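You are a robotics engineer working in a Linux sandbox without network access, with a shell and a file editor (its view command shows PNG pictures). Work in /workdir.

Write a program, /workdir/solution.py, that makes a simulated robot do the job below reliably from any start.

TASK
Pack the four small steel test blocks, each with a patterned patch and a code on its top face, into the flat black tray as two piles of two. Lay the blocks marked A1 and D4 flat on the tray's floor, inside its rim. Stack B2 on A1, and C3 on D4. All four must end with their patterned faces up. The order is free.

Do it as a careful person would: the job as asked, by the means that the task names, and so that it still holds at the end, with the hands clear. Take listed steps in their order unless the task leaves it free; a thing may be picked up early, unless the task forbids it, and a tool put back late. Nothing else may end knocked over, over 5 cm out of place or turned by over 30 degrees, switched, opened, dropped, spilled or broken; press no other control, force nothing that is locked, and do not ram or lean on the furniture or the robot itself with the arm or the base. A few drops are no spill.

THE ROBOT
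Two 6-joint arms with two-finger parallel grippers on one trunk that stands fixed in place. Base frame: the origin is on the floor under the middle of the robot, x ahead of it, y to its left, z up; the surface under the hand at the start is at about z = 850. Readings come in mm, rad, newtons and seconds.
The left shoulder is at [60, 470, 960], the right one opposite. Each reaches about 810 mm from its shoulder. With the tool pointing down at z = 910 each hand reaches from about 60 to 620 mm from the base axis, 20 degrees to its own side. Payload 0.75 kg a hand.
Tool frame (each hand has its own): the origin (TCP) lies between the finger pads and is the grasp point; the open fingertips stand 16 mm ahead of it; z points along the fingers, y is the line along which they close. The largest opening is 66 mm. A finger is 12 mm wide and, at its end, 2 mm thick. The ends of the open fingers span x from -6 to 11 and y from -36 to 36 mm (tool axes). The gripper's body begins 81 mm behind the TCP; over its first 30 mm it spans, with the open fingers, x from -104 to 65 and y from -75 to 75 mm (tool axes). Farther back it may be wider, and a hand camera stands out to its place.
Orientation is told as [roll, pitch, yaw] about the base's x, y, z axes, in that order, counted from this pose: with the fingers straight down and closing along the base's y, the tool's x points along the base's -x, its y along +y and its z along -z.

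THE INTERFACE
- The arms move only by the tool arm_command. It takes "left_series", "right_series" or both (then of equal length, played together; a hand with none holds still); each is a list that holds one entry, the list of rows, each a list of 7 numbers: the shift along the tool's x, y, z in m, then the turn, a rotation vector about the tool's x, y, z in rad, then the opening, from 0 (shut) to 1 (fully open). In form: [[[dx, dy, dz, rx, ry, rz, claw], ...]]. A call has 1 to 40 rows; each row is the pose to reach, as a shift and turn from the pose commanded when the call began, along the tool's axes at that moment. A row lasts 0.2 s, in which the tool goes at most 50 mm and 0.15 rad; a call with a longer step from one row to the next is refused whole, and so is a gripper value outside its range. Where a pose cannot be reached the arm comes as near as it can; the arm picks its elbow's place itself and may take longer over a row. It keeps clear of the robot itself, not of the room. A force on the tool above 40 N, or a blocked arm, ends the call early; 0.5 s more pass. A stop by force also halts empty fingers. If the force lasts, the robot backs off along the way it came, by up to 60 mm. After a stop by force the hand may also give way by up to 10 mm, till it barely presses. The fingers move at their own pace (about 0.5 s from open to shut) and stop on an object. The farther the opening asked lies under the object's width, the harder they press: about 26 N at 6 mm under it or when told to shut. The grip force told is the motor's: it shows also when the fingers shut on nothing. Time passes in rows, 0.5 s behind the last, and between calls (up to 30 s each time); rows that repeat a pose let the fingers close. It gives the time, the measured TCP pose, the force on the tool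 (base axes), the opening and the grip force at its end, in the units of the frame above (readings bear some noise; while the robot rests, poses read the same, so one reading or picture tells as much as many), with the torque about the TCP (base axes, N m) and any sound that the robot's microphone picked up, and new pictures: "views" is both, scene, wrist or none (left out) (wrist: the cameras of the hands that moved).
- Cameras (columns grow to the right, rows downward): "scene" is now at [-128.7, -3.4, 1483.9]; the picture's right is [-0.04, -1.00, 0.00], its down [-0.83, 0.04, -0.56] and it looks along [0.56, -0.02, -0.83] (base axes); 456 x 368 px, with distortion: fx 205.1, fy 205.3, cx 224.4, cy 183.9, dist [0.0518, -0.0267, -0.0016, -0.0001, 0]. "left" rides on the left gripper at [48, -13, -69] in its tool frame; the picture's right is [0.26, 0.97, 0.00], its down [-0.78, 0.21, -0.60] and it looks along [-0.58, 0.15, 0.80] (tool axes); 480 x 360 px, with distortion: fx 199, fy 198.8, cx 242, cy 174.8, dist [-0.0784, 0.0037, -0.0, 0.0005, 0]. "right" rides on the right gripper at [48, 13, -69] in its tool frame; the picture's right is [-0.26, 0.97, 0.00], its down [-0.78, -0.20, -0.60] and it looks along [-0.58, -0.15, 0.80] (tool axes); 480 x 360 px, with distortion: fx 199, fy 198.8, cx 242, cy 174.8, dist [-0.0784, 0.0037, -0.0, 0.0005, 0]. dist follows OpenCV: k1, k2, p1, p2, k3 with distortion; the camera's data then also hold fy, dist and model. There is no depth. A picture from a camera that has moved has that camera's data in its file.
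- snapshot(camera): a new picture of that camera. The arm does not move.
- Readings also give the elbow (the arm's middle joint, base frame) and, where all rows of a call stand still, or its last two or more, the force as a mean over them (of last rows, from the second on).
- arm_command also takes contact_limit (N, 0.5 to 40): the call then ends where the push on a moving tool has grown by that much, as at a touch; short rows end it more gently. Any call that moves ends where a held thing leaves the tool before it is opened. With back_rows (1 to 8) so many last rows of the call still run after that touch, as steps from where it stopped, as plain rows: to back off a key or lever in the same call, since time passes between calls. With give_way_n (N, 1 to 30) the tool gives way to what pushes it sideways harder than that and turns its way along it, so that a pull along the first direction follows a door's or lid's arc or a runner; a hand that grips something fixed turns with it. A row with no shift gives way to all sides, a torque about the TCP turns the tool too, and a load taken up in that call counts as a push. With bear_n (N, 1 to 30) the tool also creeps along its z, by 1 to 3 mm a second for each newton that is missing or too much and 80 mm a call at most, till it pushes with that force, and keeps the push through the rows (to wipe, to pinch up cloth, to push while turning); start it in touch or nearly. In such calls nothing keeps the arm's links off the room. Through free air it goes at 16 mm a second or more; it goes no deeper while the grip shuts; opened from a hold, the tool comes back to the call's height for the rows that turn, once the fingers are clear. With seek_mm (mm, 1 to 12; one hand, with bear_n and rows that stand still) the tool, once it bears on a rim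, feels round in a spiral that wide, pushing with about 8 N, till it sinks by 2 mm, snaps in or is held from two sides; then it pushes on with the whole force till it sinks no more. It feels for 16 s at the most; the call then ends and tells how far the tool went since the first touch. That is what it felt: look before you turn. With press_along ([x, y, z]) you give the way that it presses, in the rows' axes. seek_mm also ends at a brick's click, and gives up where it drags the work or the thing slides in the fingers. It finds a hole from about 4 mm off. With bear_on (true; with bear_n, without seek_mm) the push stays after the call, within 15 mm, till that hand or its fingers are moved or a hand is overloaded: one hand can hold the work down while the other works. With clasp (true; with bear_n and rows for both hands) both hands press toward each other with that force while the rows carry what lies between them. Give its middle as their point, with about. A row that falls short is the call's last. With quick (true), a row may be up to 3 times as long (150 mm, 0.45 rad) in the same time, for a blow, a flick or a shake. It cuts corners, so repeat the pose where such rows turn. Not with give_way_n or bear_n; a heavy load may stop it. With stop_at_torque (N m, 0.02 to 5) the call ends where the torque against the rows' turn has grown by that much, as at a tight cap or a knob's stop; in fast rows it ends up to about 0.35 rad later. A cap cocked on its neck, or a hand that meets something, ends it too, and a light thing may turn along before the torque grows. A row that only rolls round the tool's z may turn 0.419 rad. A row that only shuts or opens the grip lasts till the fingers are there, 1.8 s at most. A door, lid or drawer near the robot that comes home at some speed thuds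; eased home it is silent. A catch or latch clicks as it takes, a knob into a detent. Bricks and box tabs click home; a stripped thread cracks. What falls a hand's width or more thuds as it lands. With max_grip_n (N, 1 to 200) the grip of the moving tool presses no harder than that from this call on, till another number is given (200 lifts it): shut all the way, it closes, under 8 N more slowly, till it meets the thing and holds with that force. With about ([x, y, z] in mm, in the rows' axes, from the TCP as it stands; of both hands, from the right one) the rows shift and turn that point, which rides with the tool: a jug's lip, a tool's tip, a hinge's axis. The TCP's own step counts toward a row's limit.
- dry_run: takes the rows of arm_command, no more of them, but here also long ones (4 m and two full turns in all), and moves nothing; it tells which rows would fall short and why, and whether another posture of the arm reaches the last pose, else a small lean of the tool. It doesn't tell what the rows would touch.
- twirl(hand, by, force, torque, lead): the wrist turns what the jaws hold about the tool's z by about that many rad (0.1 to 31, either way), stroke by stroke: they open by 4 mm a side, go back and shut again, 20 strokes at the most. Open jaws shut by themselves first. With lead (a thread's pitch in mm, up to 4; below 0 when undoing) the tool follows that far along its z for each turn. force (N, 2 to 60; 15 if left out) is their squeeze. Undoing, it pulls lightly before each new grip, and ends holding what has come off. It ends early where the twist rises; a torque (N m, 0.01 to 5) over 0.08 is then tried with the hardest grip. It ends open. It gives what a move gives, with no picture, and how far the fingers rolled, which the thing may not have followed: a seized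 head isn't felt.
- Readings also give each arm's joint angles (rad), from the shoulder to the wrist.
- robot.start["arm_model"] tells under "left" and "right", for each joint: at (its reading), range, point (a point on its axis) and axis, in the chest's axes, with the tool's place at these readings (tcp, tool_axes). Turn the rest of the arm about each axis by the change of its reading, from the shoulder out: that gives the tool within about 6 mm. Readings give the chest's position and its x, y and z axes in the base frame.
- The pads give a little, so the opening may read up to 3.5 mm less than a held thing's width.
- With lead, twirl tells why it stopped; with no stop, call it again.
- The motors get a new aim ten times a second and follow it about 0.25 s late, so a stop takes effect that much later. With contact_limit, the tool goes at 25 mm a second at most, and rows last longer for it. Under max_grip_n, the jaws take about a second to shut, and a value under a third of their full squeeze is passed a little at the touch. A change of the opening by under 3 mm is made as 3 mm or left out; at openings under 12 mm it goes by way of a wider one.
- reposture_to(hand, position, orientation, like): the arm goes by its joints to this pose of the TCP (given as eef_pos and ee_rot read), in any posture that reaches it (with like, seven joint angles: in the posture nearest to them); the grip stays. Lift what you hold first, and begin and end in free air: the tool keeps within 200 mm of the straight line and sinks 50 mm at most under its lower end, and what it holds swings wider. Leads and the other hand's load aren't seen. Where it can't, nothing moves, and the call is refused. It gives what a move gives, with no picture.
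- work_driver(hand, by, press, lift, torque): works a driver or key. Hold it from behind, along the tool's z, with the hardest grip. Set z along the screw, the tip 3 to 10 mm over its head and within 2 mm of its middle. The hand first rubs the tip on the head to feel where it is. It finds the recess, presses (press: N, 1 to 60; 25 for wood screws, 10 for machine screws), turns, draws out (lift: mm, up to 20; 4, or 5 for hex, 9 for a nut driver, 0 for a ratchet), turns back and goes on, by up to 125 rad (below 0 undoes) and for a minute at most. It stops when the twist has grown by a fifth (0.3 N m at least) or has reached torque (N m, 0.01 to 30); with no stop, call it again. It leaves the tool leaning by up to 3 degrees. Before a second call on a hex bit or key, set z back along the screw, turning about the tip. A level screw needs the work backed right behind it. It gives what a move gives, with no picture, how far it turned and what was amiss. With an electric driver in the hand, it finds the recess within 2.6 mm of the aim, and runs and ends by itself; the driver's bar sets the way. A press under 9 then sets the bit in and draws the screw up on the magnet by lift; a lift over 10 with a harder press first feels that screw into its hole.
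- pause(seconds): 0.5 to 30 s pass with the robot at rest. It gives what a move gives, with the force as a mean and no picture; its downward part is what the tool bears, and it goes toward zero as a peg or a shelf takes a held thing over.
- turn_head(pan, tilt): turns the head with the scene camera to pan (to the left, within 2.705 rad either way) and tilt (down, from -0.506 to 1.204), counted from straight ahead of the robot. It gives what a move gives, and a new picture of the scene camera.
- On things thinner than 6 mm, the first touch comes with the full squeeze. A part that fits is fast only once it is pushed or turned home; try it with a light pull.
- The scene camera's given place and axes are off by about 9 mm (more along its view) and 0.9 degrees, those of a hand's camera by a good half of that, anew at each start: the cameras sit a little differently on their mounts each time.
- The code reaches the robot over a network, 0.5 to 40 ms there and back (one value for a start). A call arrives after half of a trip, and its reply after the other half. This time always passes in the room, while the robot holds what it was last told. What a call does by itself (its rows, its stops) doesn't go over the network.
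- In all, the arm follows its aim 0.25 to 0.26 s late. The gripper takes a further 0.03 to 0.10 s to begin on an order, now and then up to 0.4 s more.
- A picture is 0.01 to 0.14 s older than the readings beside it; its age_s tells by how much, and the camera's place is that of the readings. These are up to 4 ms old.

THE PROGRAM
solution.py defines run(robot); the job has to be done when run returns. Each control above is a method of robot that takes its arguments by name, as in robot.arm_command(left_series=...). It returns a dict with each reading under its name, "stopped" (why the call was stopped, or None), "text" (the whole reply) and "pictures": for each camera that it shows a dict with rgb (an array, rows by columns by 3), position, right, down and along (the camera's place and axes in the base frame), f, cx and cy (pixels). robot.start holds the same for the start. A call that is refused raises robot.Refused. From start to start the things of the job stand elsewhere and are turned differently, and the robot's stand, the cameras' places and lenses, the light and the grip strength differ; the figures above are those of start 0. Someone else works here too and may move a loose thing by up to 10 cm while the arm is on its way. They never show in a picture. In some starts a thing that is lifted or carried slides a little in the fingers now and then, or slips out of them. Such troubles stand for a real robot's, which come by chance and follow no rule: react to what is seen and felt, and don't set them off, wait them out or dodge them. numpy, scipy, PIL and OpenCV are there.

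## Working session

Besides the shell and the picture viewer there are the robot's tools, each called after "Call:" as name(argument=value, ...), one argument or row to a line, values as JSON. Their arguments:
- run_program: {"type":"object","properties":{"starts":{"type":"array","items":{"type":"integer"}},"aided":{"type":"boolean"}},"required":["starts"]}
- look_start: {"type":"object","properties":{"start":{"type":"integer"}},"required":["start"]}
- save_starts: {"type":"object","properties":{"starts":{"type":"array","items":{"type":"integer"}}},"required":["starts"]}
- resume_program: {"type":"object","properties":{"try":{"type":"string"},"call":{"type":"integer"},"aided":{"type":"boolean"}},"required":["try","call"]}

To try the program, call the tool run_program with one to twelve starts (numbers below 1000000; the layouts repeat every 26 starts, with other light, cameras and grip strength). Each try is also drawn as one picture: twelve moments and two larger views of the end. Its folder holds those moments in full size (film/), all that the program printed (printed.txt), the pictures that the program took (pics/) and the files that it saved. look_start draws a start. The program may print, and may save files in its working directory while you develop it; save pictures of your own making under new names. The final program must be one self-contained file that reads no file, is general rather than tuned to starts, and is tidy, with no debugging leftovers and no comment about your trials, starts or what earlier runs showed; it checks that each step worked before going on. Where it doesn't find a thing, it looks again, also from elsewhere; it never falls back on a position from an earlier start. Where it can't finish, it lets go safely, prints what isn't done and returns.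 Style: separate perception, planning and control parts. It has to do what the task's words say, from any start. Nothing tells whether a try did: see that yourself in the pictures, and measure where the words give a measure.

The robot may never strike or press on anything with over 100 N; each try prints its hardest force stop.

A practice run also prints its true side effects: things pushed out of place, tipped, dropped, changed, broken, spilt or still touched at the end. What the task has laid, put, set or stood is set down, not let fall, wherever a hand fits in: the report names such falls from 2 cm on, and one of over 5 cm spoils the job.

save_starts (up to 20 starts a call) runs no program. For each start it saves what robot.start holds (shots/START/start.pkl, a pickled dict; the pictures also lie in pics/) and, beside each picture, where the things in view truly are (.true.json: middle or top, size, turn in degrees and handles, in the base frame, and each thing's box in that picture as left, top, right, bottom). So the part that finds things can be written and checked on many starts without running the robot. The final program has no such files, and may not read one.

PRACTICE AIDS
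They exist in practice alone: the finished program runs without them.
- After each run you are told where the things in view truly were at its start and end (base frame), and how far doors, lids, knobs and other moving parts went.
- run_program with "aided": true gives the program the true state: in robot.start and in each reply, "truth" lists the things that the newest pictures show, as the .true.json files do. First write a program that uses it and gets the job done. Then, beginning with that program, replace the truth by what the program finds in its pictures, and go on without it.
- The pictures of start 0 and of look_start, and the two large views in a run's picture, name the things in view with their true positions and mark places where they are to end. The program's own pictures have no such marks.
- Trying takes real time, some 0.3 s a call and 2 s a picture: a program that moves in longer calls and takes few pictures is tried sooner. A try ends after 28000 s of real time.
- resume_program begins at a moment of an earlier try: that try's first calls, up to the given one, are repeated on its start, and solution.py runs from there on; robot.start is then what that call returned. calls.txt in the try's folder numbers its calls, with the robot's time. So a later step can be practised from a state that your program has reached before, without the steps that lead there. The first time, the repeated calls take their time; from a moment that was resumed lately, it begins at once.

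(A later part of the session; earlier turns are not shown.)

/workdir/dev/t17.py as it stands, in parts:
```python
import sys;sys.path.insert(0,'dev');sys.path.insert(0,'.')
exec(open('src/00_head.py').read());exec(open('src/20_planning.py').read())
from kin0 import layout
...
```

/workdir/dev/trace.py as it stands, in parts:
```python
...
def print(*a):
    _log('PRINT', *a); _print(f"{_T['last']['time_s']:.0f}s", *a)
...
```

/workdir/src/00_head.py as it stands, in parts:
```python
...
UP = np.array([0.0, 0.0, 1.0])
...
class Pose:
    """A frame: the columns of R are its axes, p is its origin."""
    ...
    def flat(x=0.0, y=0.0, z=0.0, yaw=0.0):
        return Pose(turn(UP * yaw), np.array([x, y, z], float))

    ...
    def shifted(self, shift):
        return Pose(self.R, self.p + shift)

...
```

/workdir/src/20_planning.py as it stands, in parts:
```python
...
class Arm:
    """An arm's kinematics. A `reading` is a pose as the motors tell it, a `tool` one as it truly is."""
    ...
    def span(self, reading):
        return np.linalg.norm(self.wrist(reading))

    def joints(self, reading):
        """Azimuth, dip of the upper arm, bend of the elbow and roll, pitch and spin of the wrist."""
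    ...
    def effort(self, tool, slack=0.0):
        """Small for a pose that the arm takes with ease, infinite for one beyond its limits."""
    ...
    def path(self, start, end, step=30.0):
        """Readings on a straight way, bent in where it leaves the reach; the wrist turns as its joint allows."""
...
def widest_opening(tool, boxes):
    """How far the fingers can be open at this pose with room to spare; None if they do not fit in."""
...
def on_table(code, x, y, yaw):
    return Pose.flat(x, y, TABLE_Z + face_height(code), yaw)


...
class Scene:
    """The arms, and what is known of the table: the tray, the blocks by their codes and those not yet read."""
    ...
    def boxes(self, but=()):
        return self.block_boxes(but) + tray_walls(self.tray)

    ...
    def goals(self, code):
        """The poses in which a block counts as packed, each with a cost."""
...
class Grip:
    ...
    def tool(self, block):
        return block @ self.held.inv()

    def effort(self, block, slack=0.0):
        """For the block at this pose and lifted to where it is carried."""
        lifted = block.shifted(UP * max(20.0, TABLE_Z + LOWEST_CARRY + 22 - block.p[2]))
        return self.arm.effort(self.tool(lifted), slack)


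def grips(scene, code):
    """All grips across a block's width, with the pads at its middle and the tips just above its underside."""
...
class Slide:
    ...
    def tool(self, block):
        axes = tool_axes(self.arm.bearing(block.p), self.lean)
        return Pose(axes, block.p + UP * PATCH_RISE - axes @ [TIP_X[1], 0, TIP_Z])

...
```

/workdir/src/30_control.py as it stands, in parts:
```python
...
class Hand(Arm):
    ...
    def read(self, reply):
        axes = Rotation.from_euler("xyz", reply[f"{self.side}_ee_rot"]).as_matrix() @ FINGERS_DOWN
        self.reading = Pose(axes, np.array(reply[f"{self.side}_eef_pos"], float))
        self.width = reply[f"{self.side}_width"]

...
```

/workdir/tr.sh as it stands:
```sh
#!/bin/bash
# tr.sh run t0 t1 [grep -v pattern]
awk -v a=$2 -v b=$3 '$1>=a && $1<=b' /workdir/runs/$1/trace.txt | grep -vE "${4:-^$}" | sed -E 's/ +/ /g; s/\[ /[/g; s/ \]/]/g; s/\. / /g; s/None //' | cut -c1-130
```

View /workdir/view/a.png

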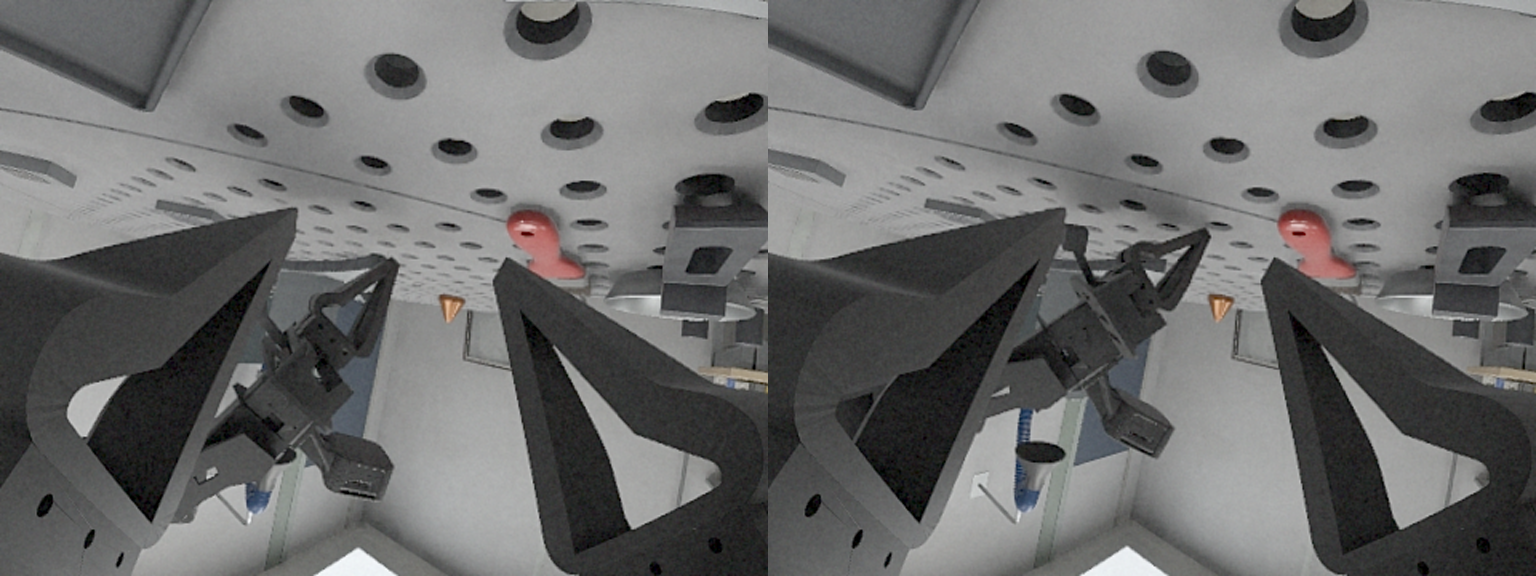

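Call:
run_program(
  starts=[7],
  aided=true,
)

```text
start 7: the program ran to its end; ended at 55 s after 56 calls; force stops 0; side effects: none; picture: runs/012_start7/film.png
truly, at the start (base frame, mm): clad test coupon middle [429.0, 199.0, 857.0], turned -97.0 degrees; nozzle tray top [361.0, -70.0, 853.0], turned -174.0 degrees; clad test coupon middle [416.0, -398.0, 858.0], turned -139.0 degrees; clad test coupon middle [473.0, 86.0, 858.0], turned 68.0 degrees; clad test coupon middle [566.0, -341.0, 857.0], turned -128.0 degrees; nozzle tray middle [361.0, -70.0, 857.0], turned -172.0 degrees; black strap clamp middle [656.0, 110.0, 871.0], turned -86.0 degrees; dusting brush middle [728.0, 18.0, 858.0], turned 0.0 degrees; 22 mm spanner middle [735.0, 198.0, 856.0], turned 0.0 degrees
truly, at the end (base frame, mm): clad test coupon middle [429.0, 199.0, 857.0], turned -97.0 degrees; nozzle tray top [361.0, -70.0, 853.0], turned -174.0 degrees; clad test coupon middle [416.0, -398.0, 858.0], turned -139.0 degrees; clad test coupon middle [473.0, 86.0, 858.0], turned 68.0 degrees; clad test coupon middle [566.0, -341.0, 857.0], turned -128.0 degrees; dusting brush middle [728.0, 18.0, 858.0], turned 0.0 degrees; black strap clamp middle [656.0, 110.0, 871.0], turned -86.0 degrees; nozzle tray middle [361.0, -70.0, 857.0], turned -172.0 degrees; steel parts dish middle [795.0, 115.0, 863.0], turned -90.0 degrees; 22 mm spanner middle [735.0, 198.0, 856.0], turned 0.0 degrees; short stop pin middle [900.0, 150.0, 855.0], turned -90.0 degrees; short stop pin middle [900.0, 200.0, 855.0], turned -90.0 degrees; abrasive pad middle [750.0, 310.0, 856.0]; short stop pin middle [900.0, 250.0, 855.0], turned -90.0 degrees; wire brush middle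 [670.0, 450.0, 870.0], turned -87.0 degrees
25s 45 tip [645.  -69.9 858. ] tilt 45.4
36s 50 tip [655.9 -62.8 858. ] tilt 50.6
44s 54 tip [663.1 -57.2 858.5] tilt 54.4
54s 58 tip [670.1 -52.1 859. ] tilt 58.6
```

```bash
cd /workdir; ./tr.sh 012_start7 17 55 "level by|block" | cut -c1-125 | awk 'NR<=44'
```

```text
 17.2 move l [500 20 920.] err [-0.7 -0.9 -0.9] [0 0.1 -0.1] span 496 F 16 Fz 1
 17.9 look 2 l [500 18.2 920.2] 
 18.9 move r [639.6 -73.5 895.7] err [-2 -0.3 -5.] [-0.3 0.7 -0.1] span 563 F 6 Fz 6
 19.6 move r [639.6 -73.5 892.7] err [0.7 0.4 -0.7] [0.1 -0.2 0.2] span 563 F 19 Fz 2
 19.6 [-16.1, -9.7, 1.5] [-0.33, 0.37, 0.08] [0.585, 0.881, 0.0, 0.949, 0.115, 0.51, -0.07]
 20.3 move r [639.6 -73.5 889.7] err [0.1 -0.7 -3.3] [-0.3 -0.1 0.1] span 562 F 11 Fz 6
 20.3 [7.8, 3.9, 6.2] [-0.18, 0.44, 0.0] [0.585, 0.885, 0.0, 0.958, 0.106, 0.501, -0.066]
 21.0 move r [639.6 -73.5 886.7] err [-1.1 0.3 -4.1] [0.1 0.4 -0.2] span 562 F 19 Fz 2
 21.0 [-15.7, -10.8, 1.9] [-0.25, 0.22, 0.05] [0.585, 0.89, 0.0, 0.962, 0.12, 0.497, -0.068]
 21.7 move r [639.6 -73.5 883.7] err [0.8 1.1 3.1] [0.3 -0.1 -0.] span 563 F 26 Fz 2
 21.7 [-21.7, -13.5, 1.7] [-0.12, 0.4, -0.02] [0.585, 0.89, 0.0, 0.953, 0.117, 0.496, -0.068]
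 22.4 move r [639.6 -73.5 880.7] err [1.1 -0.7 -2.8] [-0.5 -0.5 0.1] span 562 F 6 Fz 5
 22.4 [2.4, 2.0, 5.0] [0.08, -0.02, -0.02] [0.585, 0.899, 0.0, 0.962, 0.105, 0.48, -0.07]
 23.2 move r [639.6 -73.5 877.7] err [-0.6 -0.3 -1.9] [-0.2 0.3 0.1] span 561 F 18 Fz 2
 23.2 [14.1, 11.3, 1.9] [-0.04, -0.1, 0.03] [0.585, 0.899, 0.0, 0.965, 0.122, 0.485, -0.079]
 23.9 move r [639.6 -73.5 874.7] err [0.4 0.2 1.] [0.2 -0.2 0.1] span 561 F 12 Fz 10
 23.9 [5.9, 3.4, 9.7] [-0.31, 0.38, 0.06] [0.585, 0.901, 0.0, 0.97, 0.126, 0.469, -0.079]
 24.6 move r [639.6 -73.5 871.7] err [0.9 0.4 3.8] [0.4 -0.6 -0.] span 560 F 14 Fz 11
 24.6 [8.4, 4.5, 10.8] [-0.44, 0.52, 0.05] [0.585, 0.901, 0.0, 0.974, 0.126, 0.457, -0.08]
 25.3 move r [639.6 -73.5 868.7] err [0.8 0.4 7.] [0.3 -0.3 0.1] span 561 F 30 Fz 6
 25.3 [-24.2, -17.4, 5.7] [0.23, -0.25, -0.05] [0.585, 0.901, 0.0, 0.969, 0.124, 0.466, -0.077]
 25.3 PRINT 45 tip [645 -69.9 858.] tilt 45.4
 26.1 look 3 l [500 17.1 920.] 
 27.2 move r [648.8 -67.2 907.1] err [0.1 -0 -4.3] [-0.3 0.2 0.1] span 563 F 8 Fz -7
 27.9 move r [648.8 -67.2 907.1] err [0.2 0.1 -0.2] [0.1 -0.1 -0.4] span 563 F 33 Fz -4
 28.9 move r [648.8 -67.2 895.1] err [-0.6 -0 -3.1] [0 -0 -0.] span 560 F 10 Fz 6
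 29.7 move r [648.8 -67.2 892.1] err [-0.4 -0 -3.1] [-0.4 0.4 -0.1] span 562 F 30 Fz 1
 29.7 [-25.7, -16.4, 0.8] [0.26, -0.35, -0.04] [0.586, 0.899, 0.0, 0.962, 0.124, 0.407, -0.077]
 30.4 move r [648.8 -67.2 889.1] err [-0.1 0.3 -1.2] [-0.2 0.1 0.1] span 561 F 24 Fz -1
 30.4 [20.2, 12.9, -0.8] [-0.31, 0.35, 0.04] [0.586, 0.901, 0.0, 0.969, 0.134, 0.391, -0.091]
 31.1 move r [648.8 -67.2 886.1] err [-0.7 -0.5 -0.8] [-0.1 0.2 -0.1] span 560 F 3 Fz 1
 31.1 [2.6, 1.4, 1.3] [-0.17, 0.28, 0.03] [0.586, 0.901, 0.0, 0.977, 0.136, 0.382, -0.086]
 31.8 move r [648.8 -67.2 883.1] err [-0.3 -0.5 -3.3] [-0 0.2 -0.2] span 560 F 26 Fz 3
 31.8 [-21.4, -14.4, 3.1] [-0.16, 0.27, 0.03] [0.586, 0.909, 0.0, 0.977, 0.134, 0.374, -0.084]
 32.7 move r [648.8 -67.2 880.1] err [0.5 0.1 -2.1] [-0.1 0.2 -0.1] span 561 F 23 Fz 4
 32.7 [-19.6, -11.1, 3.9] [-0.25, 0.37, 0.1] [0.586, 0.916, 0.0, 0.972, 0.138, 0.372, -0.089]
 33.5 move r [648.8 -67.2 877.1] err [-0 -0.1 -1.5] [-0.1 0 -0.1] span 560 F 18 Fz 2
 33.5 [15.5, 9.1, 2.0] [-0.23, 0.47, 0.07] [0.586, 0.916, 0.0, 0.979, 0.138, 0.361, -0.089]
 34.2 move r [648.8 -67.2 874.1] err [0.3 0.1 1.2] [0 -0.2 0.] span 559 F 12 Fz 10
 34.2 [6.2, 3.4, 9.7] [-0.4, 0.47, 0.08] [0.586, 0.916, 0.0, 0.983, 0.143, 0.353, -0.096]
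 34.9 move r [648.8 -67.2 871.1] err [0.8 0.1 3.9] [0.2 -0.4 -0.1] span 559 F 12 Fz 10
 34.9 [6.5, 4.0, 9.6] [-0.4, 0.47, 0.08] [0.585, 0.916, 0.0, 0.986, 0.15, 0.344, -0.103]
 35.6 move r [648.8 -67.2 868.1] err [1.1 0.3 6.9] [0.4 -0.5 -0.] span 559 F 23 Fz 11
 35.6 [-17.0, -11.2, 10.8] [-0.38, 0.53, 0.1] [0.585, 0.918, 0.0, 0.984, 0.15, 0.342, -0.103]
```

```bash
cd /workdir; python3 dev/lk.py 008_start4 28 29 30 31 35 008_start9 22 36 008_start18 12 13
```

```text
(no output)
```

View /workdir/view/a.png

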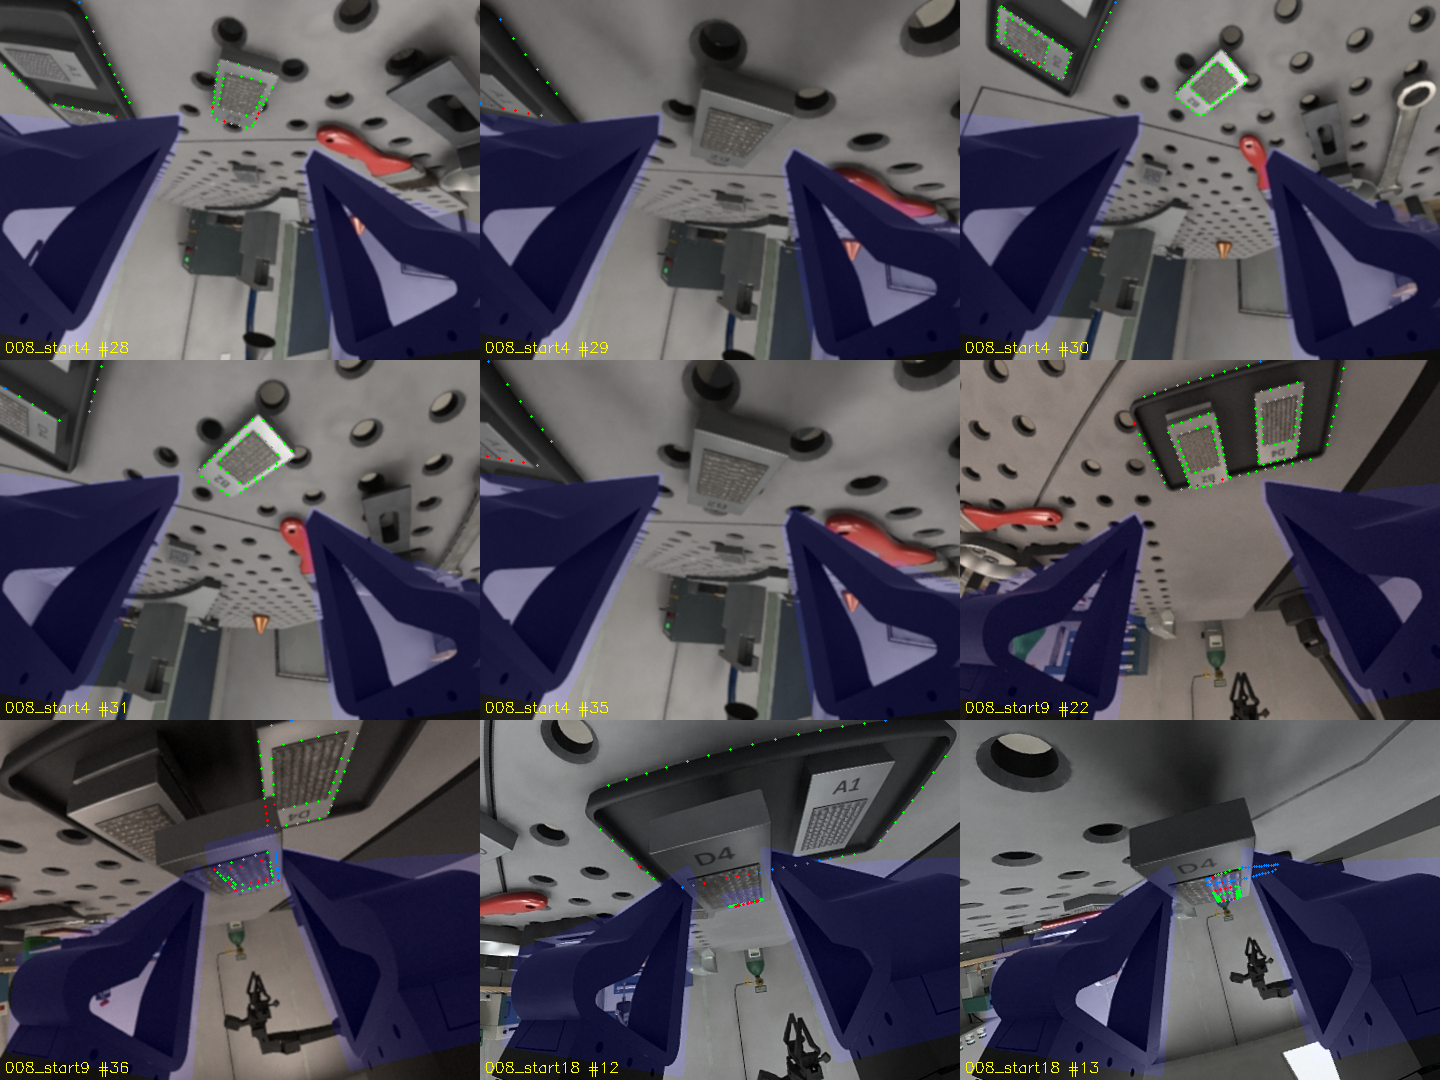

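```bash
cd /workdir; ./tr.sh 008_start18 345 440 "move|crept" | head -60
```

```text
 351.5 look 48 r [476 -134.7 1012.9] 
 351.5 tray [418.1 9.1 849.8] y8.6 t1.3 view 0.58 agr 0.93 ([413.0, 10.0, 857.0], 9.0, 0)
 351.5 block C3 [493.2 -110.8 862.1] y98.7 t1.3 view 1.00 agr 1.00 ([492.0, -108.0, 857.0], -80.0, 0)
 351.5 block B2 [375.3 -1.2 880.3] y-82.2 t0.4 view 1.00 agr 1.00 ([375.0, -1.0, 876.0], 98.0, 0)
 351.5 block D4 [454.6 17.4 866.7] y-82.5 t1.9 view 0.60 agr 1.00 ([453.0, 17.0, 862.0], 98.0, 0)
 351.5 level by [1.1 -0.8] 0.7 now [-4.8 -1.9 -0.] 0.2
 351.5 TAKE C3 right lean 35 [495.2 -108 863.5] y98.7 t0.0
 358.3 look 49 r [503.5 -160.3 944.] 
 358.3 tray [428.8 14.9 862.] y7.9 t2.9 view 0.62 agr 0.93 ([413.0, 10.0, 857.0], 9.0, 0)
 358.3 block [502.9 -107.1 874.3] y97.0 t2.9 view 1.00 agr 0.79 
 358.3 block [479.1 -22.5 879.6] y3.4 t6.3 view 1.00 agr 0.77 
 358.3 level by [-2.1 2.1] -9.0 now [-5.3 1 0.1] -8.8
 360.6 look 50 r [502.5 -130.6 892.6] 
 360.6 tray [427.4 5.8 851.3] y6.8 t0.2 view 0.52 agr 0.80 ([413.0, 10.0, 857.0], 9.0, 0)
 360.6 block [500.9 -110.4 864.3] y96.7 t0.1 view 1.00 agr 0.94 
 360.6 block [468.3 16.1 869.3] y-85.7 t0.4 view 1.00 agr 0.96 
 360.6 level by [0.1 -0.1] -0.8 now [-5.3 0.9 0.1] -9.6
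 364.4 taken [499.4 -113.5 870.6] 39.7 25.3 ([491.0, -108.0, 858.0], -80.0, 0)
 364.4 LINEUP C3 final [459.6 21.9 883.5] y98.0 t0.0
 368.5 look 51 r [407.3 11.1 923.4] 
 368.5 held (array([0.7, -0 , -1.8]), array([0.6, 0.7, 0.]))
 368.5 base [460.5 11.6 868.9] y-84.7 t0.9 view 0.73 agr 1.00
 368.5 level by [0.2 0.8] -0.2 now [-4.5 1.2 0.1] -9.8
 368.5 LINEUP C3 relay [445 -105 863.5] y0.0 t0.0
 374.6 look 52 r [443.6 -147.6 922.7] 
 374.6 held (array([-0.3, -0.1, 0.6]), array([-0.1, -0.1, -0.6]))
 374.6 bare False
 374.6 LINEUP C3 relay [445 -210 863.5] y90.0 t0.0
 379.9 look 53 r [490.4 -212.9 903.5] 
 379.9 held (array([2 , -0 , -2.9]), array([-0.6, 1 , 0.2]))
 379.9 bare True
 379.9 SET C3 [445 -210 863.5] y90.0 t0.0 tool [444.9 -209.6 869.]
 389.4 look 54 r [447.3 -275.6 958.6] 
 389.4 tray [435.2 2.3 853.1] y5.5 t0.4 view 0.79 agr 0.89 ([413.0, 10.0, 857.0], 9.0, 0)
 389.4 block [448.5 -203.5 863.1] y90.1 t0.7 view 1.00 agr 0.90 
 389.4 level by [-0.6 0.3] 1.1 now [-4.9 1.7 0.1] -8.7
 389.4 PLACED C3 False off [-216.9 39 -19.4] y-2.8 t0.0 ([436.0, -203.0, 857.0], -87.0, 0)
 389.4 TAKE C3 right lean 0 [448 -204.5 863.5] y90.1 t0.0
 396.1 look 55 r [450.8 -202.3 957.1] 
 396.1 tray [414.1 2.7 844.1] y6.1 t1.7 view 0.75 agr 0.83 ([413.0, 10.0, 857.0], 9.0, 0)
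 396.1 block C3 [431.8 -204.3 854.2] y91.2 t1.1 view 1.00 agr 1.00 ([436.0, -203.0, 857.0], -87.0, 0)
 396.1 block [457.3 14.5 857.6] y-84.4 t1.2 view 1.00 agr 1.00 
 396.1 block [378.7 -1.4 873.6] y-83.8 t1.4 view 0.90 agr 0.86 
 396.1 level by [1.1 -0.2] 9.4 now [-4.1 0.9 0.1] 0.7
 399.0 look 56 r [430.1 -198.5 896.1] 
 399.0 tray [422.8 9.5 851.9] y5.7 t1.4 view 0.94 agr 0.91 ([413.0, 10.0, 857.0], 9.0, 0)
 399.0 block C3 [434.1 -203.5 863.6] y90.2 t1.3 view 1.00 agr 0.92 ([436.0, -203.0, 857.0], -87.0, 0)
 399.0 level by [-0.4 -1.2] -0.3 now [-5.2 0.2 0.1] 0.4
 401.9 taken [435.4 -202.2 868.5] 39.7 24.8 ([436.0, -203.0, 857.0], -87.0, 0)
 401.9 LINEUP C3 relay [445 -210 863.5] y30.0 t0.0
 406.3 look 57 r [470.7 -246.1 901.8] 
 406.3 held (array([-2.1, -0.1, -1.1]), array([0 , 0.3, -0.]))
 406.3 bare True
 406.3 SET C3 [445 -210 863.5] y30.0 t0.0 tool [446 -209.3 867.8]
 416.6 look 58 r [443.5 -209.9 981.9] 
 416.6 tray [421.4 10.5 850.] y6.3 t0.1 view 0.25 agr 1.00 ([413.0, 10.0, 857.0], 9.0, 0)
 416.6 block C3 [443.3 -210 862.] y30.7 t1.0 view 1.00 agr 1.00 ([445.0, -208.0, 857.0], -147.0, 0)
 416.6 block B2 [379.8 0.9 881.8] y-83.6 t0.9 view 0.60 agr 0.97 ([375.0, -1.0, 876.0], 98.0, 0)
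 416.6 level by [-0.3 0.9] 1.5 now [-4.9 1.1 0.1] 1.9
 416.6 PLACED C3 False off [-229.6 34.3 -19.4] y-63.1 t0.0 ([445.0, -208.0, 857.0], -147.0, 0)
```

```bash
cd /workdir; ./tr.sh 008_start18 416 560 "move|crept|block|tray|look|held|level" | head -40; cat > /tmp/x.py <<'E'
import sys;sys.path.insert(0,'dev');sys.path.insert(0,'.')
exec(open('src/00_head.py').read());exec(open('src/20_planning.py').read())
np.set_printoptions(precision=2,suppress=True)
sc=Scene([Arm('left'),Arm('right')],Pose.flat(418,9,850,np.radians(8)))
sc.blocks=dict(A1=Pose.flat(377,0,865.5,np.radians(-82)),B2=Pose.flat(377,0,881.5,np.radians(-82)),D4=Pose.flat(458,16,868.5,np.radians(-83)),C3=on_table('C3',443,-210,.5));sc.packed={'A1','B2','D4'}
for g in grips(sc,'C3'):
    goal=sc.goals('C3')[0][0]
    t=g.tool(goal.shifted(UP*20));j=g.arm.joints(t)
    if g.arm.span(t)<600: print(g.arm.side,round(np.degrees(g.held.tilt)),round(g.arm.span(t)),j,g.effort(goal),widest_opening(g.tool(goal),sc.boxes(['C3','D4'])))
E
python3 /tmp/x.py
```

```text
 416.6 PLACED C3 False off [-229.6 34.3 -19.4] y-63.1 t0.0 ([445.0, -208.0, 857.0], -147.0, 0)
 416.6 TAKE C3 right lean 0 [441.4 -210.6 863.5] y30.7 t0.0
 427.4 taken [444.4 -204.6 869.4] 39.7 25.1 ([442.0, -205.0, 858.0], -147.0, 0)
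 427.4 LINEUP C3 relay [445 -210 863.5] y30.0 t0.0
 430.2 bare True
 430.2 SET C3 [445 -210 863.5] y30.0 t0.0 tool [446.9 -208.7 868.7]
 439.6 PLACED C3 False off [-229.9 34.1 -19.4] y-62.2 t0.0 ([445.0, -208.0, 857.0], -146.0, 0)
 439.6 TAKE C3 right lean 0 [441.6 -210.8 863.5] y31.6 t0.0
 450.9 taken [445 -202.6 869.] 39.7 25.4 ([442.0, -203.0, 857.0], -146.0, 0)
 450.9 LINEUP C3 relay [445 -210 863.5] y30.0 t0.0
 453.7 bare True
 453.7 SET C3 [445 -210 863.5] y30.0 t0.0 tool [447.5 -208.4 868.7]
 463.2 PLACED C3 False off [-229 33 -19.4] y-62.5 t0.0 ([447.0, -207.0, 857.0], -147.0, 0)
 463.2 TAKE C3 right lean 0 [442.7 -209.9 863.5] y31.4 t0.0
 475.1 taken [447.3 -204.7 868.9] 39.7 24.2 ([445.0, -205.0, 858.0], -147.0, 0)
 475.1 LINEUP C3 relay [445 -210 863.5] y30.0 t0.0
 478.1 bare True
 478.1 SET C3 [445 -210 863.5] y30.0 t0.0 tool [447.1 -208.6 867.8]
 487.9 PLACED C3 False off [-229.2 33.5 -19.4] y-62.9 t0.0 ([446.0, -208.0, 857.0], -147.0, 0)
 487.9 TAKE C3 right lean 0 [442.2 -210 863.5] y30.9 t0.0
 499.2 taken [444.3 -203.4 869.1] 39.7 25.1 ([443.0, -203.0, 858.0], -146.0, 0)
 499.2 LINEUP C3 relay [445 -210 863.5] y30.0 t0.0
 502.0 bare True
 502.0 SET C3 [445 -210 863.5] y30.0 t0.0 tool [446.3 -209.1 868.6]
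 511.8 PLACED C3 False off [-229.4 34.6 -19.4] y-62.3 t0.0 ([445.0, -208.0, 857.0], -146.0, 0)
 511.8 TAKE C3 right lean 0 [441 -210.4 863.5] y31.5 t0.0
 523.6 taken [444.6 -204.1 868.9] 39.7 24.8 ([442.0, -204.0, 858.0], -146.0, 0)
 523.6 LINEUP C3 relay [445 -210 863.5] y30.0 t0.0
 526.4 bare True
 526.4 SET C3 [445 -210 863.5] y30.0 t0.0 tool [446.9 -208.7 868.7]
 536.7 PLACED C3 False off [-230.8 33.5 -19.4] y-62.0 t0.0 ([446.0, -208.0, 857.0], -146.0, 0)
 536.7 TAKE C3 right lean 0 [442.2 -211.6 863.5] y31.8 t0.0
 547.4 taken [444.9 -203.7 869.2] 39.7 25.1 ([443.0, -204.0, 857.0], -146.0, 0)
 547.4 LINEUP C3 relay [445 -210 863.5] y30.0 t0.0
 550.2 bare True
 550.2 SET C3 [445 -210 863.5] y30.0 t0.0 tool [447 -208.7 868.9]
left 10 595 [-0.82 -0.44  0.38 -0.1   1.49  0.63] inf 66.0
left 15 580 [-0.8  -0.54  0.59 -0.16  1.32  0.67] inf 66.0
left 20 565 [-0.78 -0.61  0.74 -0.23  1.18  0.73] 0.3118447761693463 66.0
left 25 551 [-0.76 -0.67  0.86 -0.31  1.06  0.8 ] 0.2597353387915835 66.0
left 30 537 [-0.74 -0.71  0.97 -0.41  0.95  0.89] 0.2363706909879378 66.0
left 35 523 [-0.72 -0.74  1.06 -0.53  0.85  1.  ] 0.24116754968520776 66.0
left 40 510 [-0.7  -0.77  1.14 -0.68  0.77  1.14] 0.2740290002947579 66.0
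left 45 498 [-0.68 -0.79  1.21 -0.85  0.71  1.31] 0.33461491510658625 66.0
right 20 599 [ 0.8  -0.38  0.3   0.27  1.43 -0.9 ] inf 66.0
right 25 587 [ 0.78 -0.47  0.5   0.36  1.29 -0.97] inf 66.0
right 30 576 [ 0.75 -0.53  0.63  0.45  1.18 -1.05] 0.41280479052131897 66.0
right 35 565 [ 0.73 -0.57  0.74  0.56  1.09 -1.15] 0.38120176700478997 66.0
right 40 554 [ 0.71 -0.6   0.83  0.68  1.02 -1.26] 0.3715130134060951 66.0
right 45 545 [ 0.69 -0.62  0.9   0.81  0.97 -1.37] 0.3818011112895278 66.0
```

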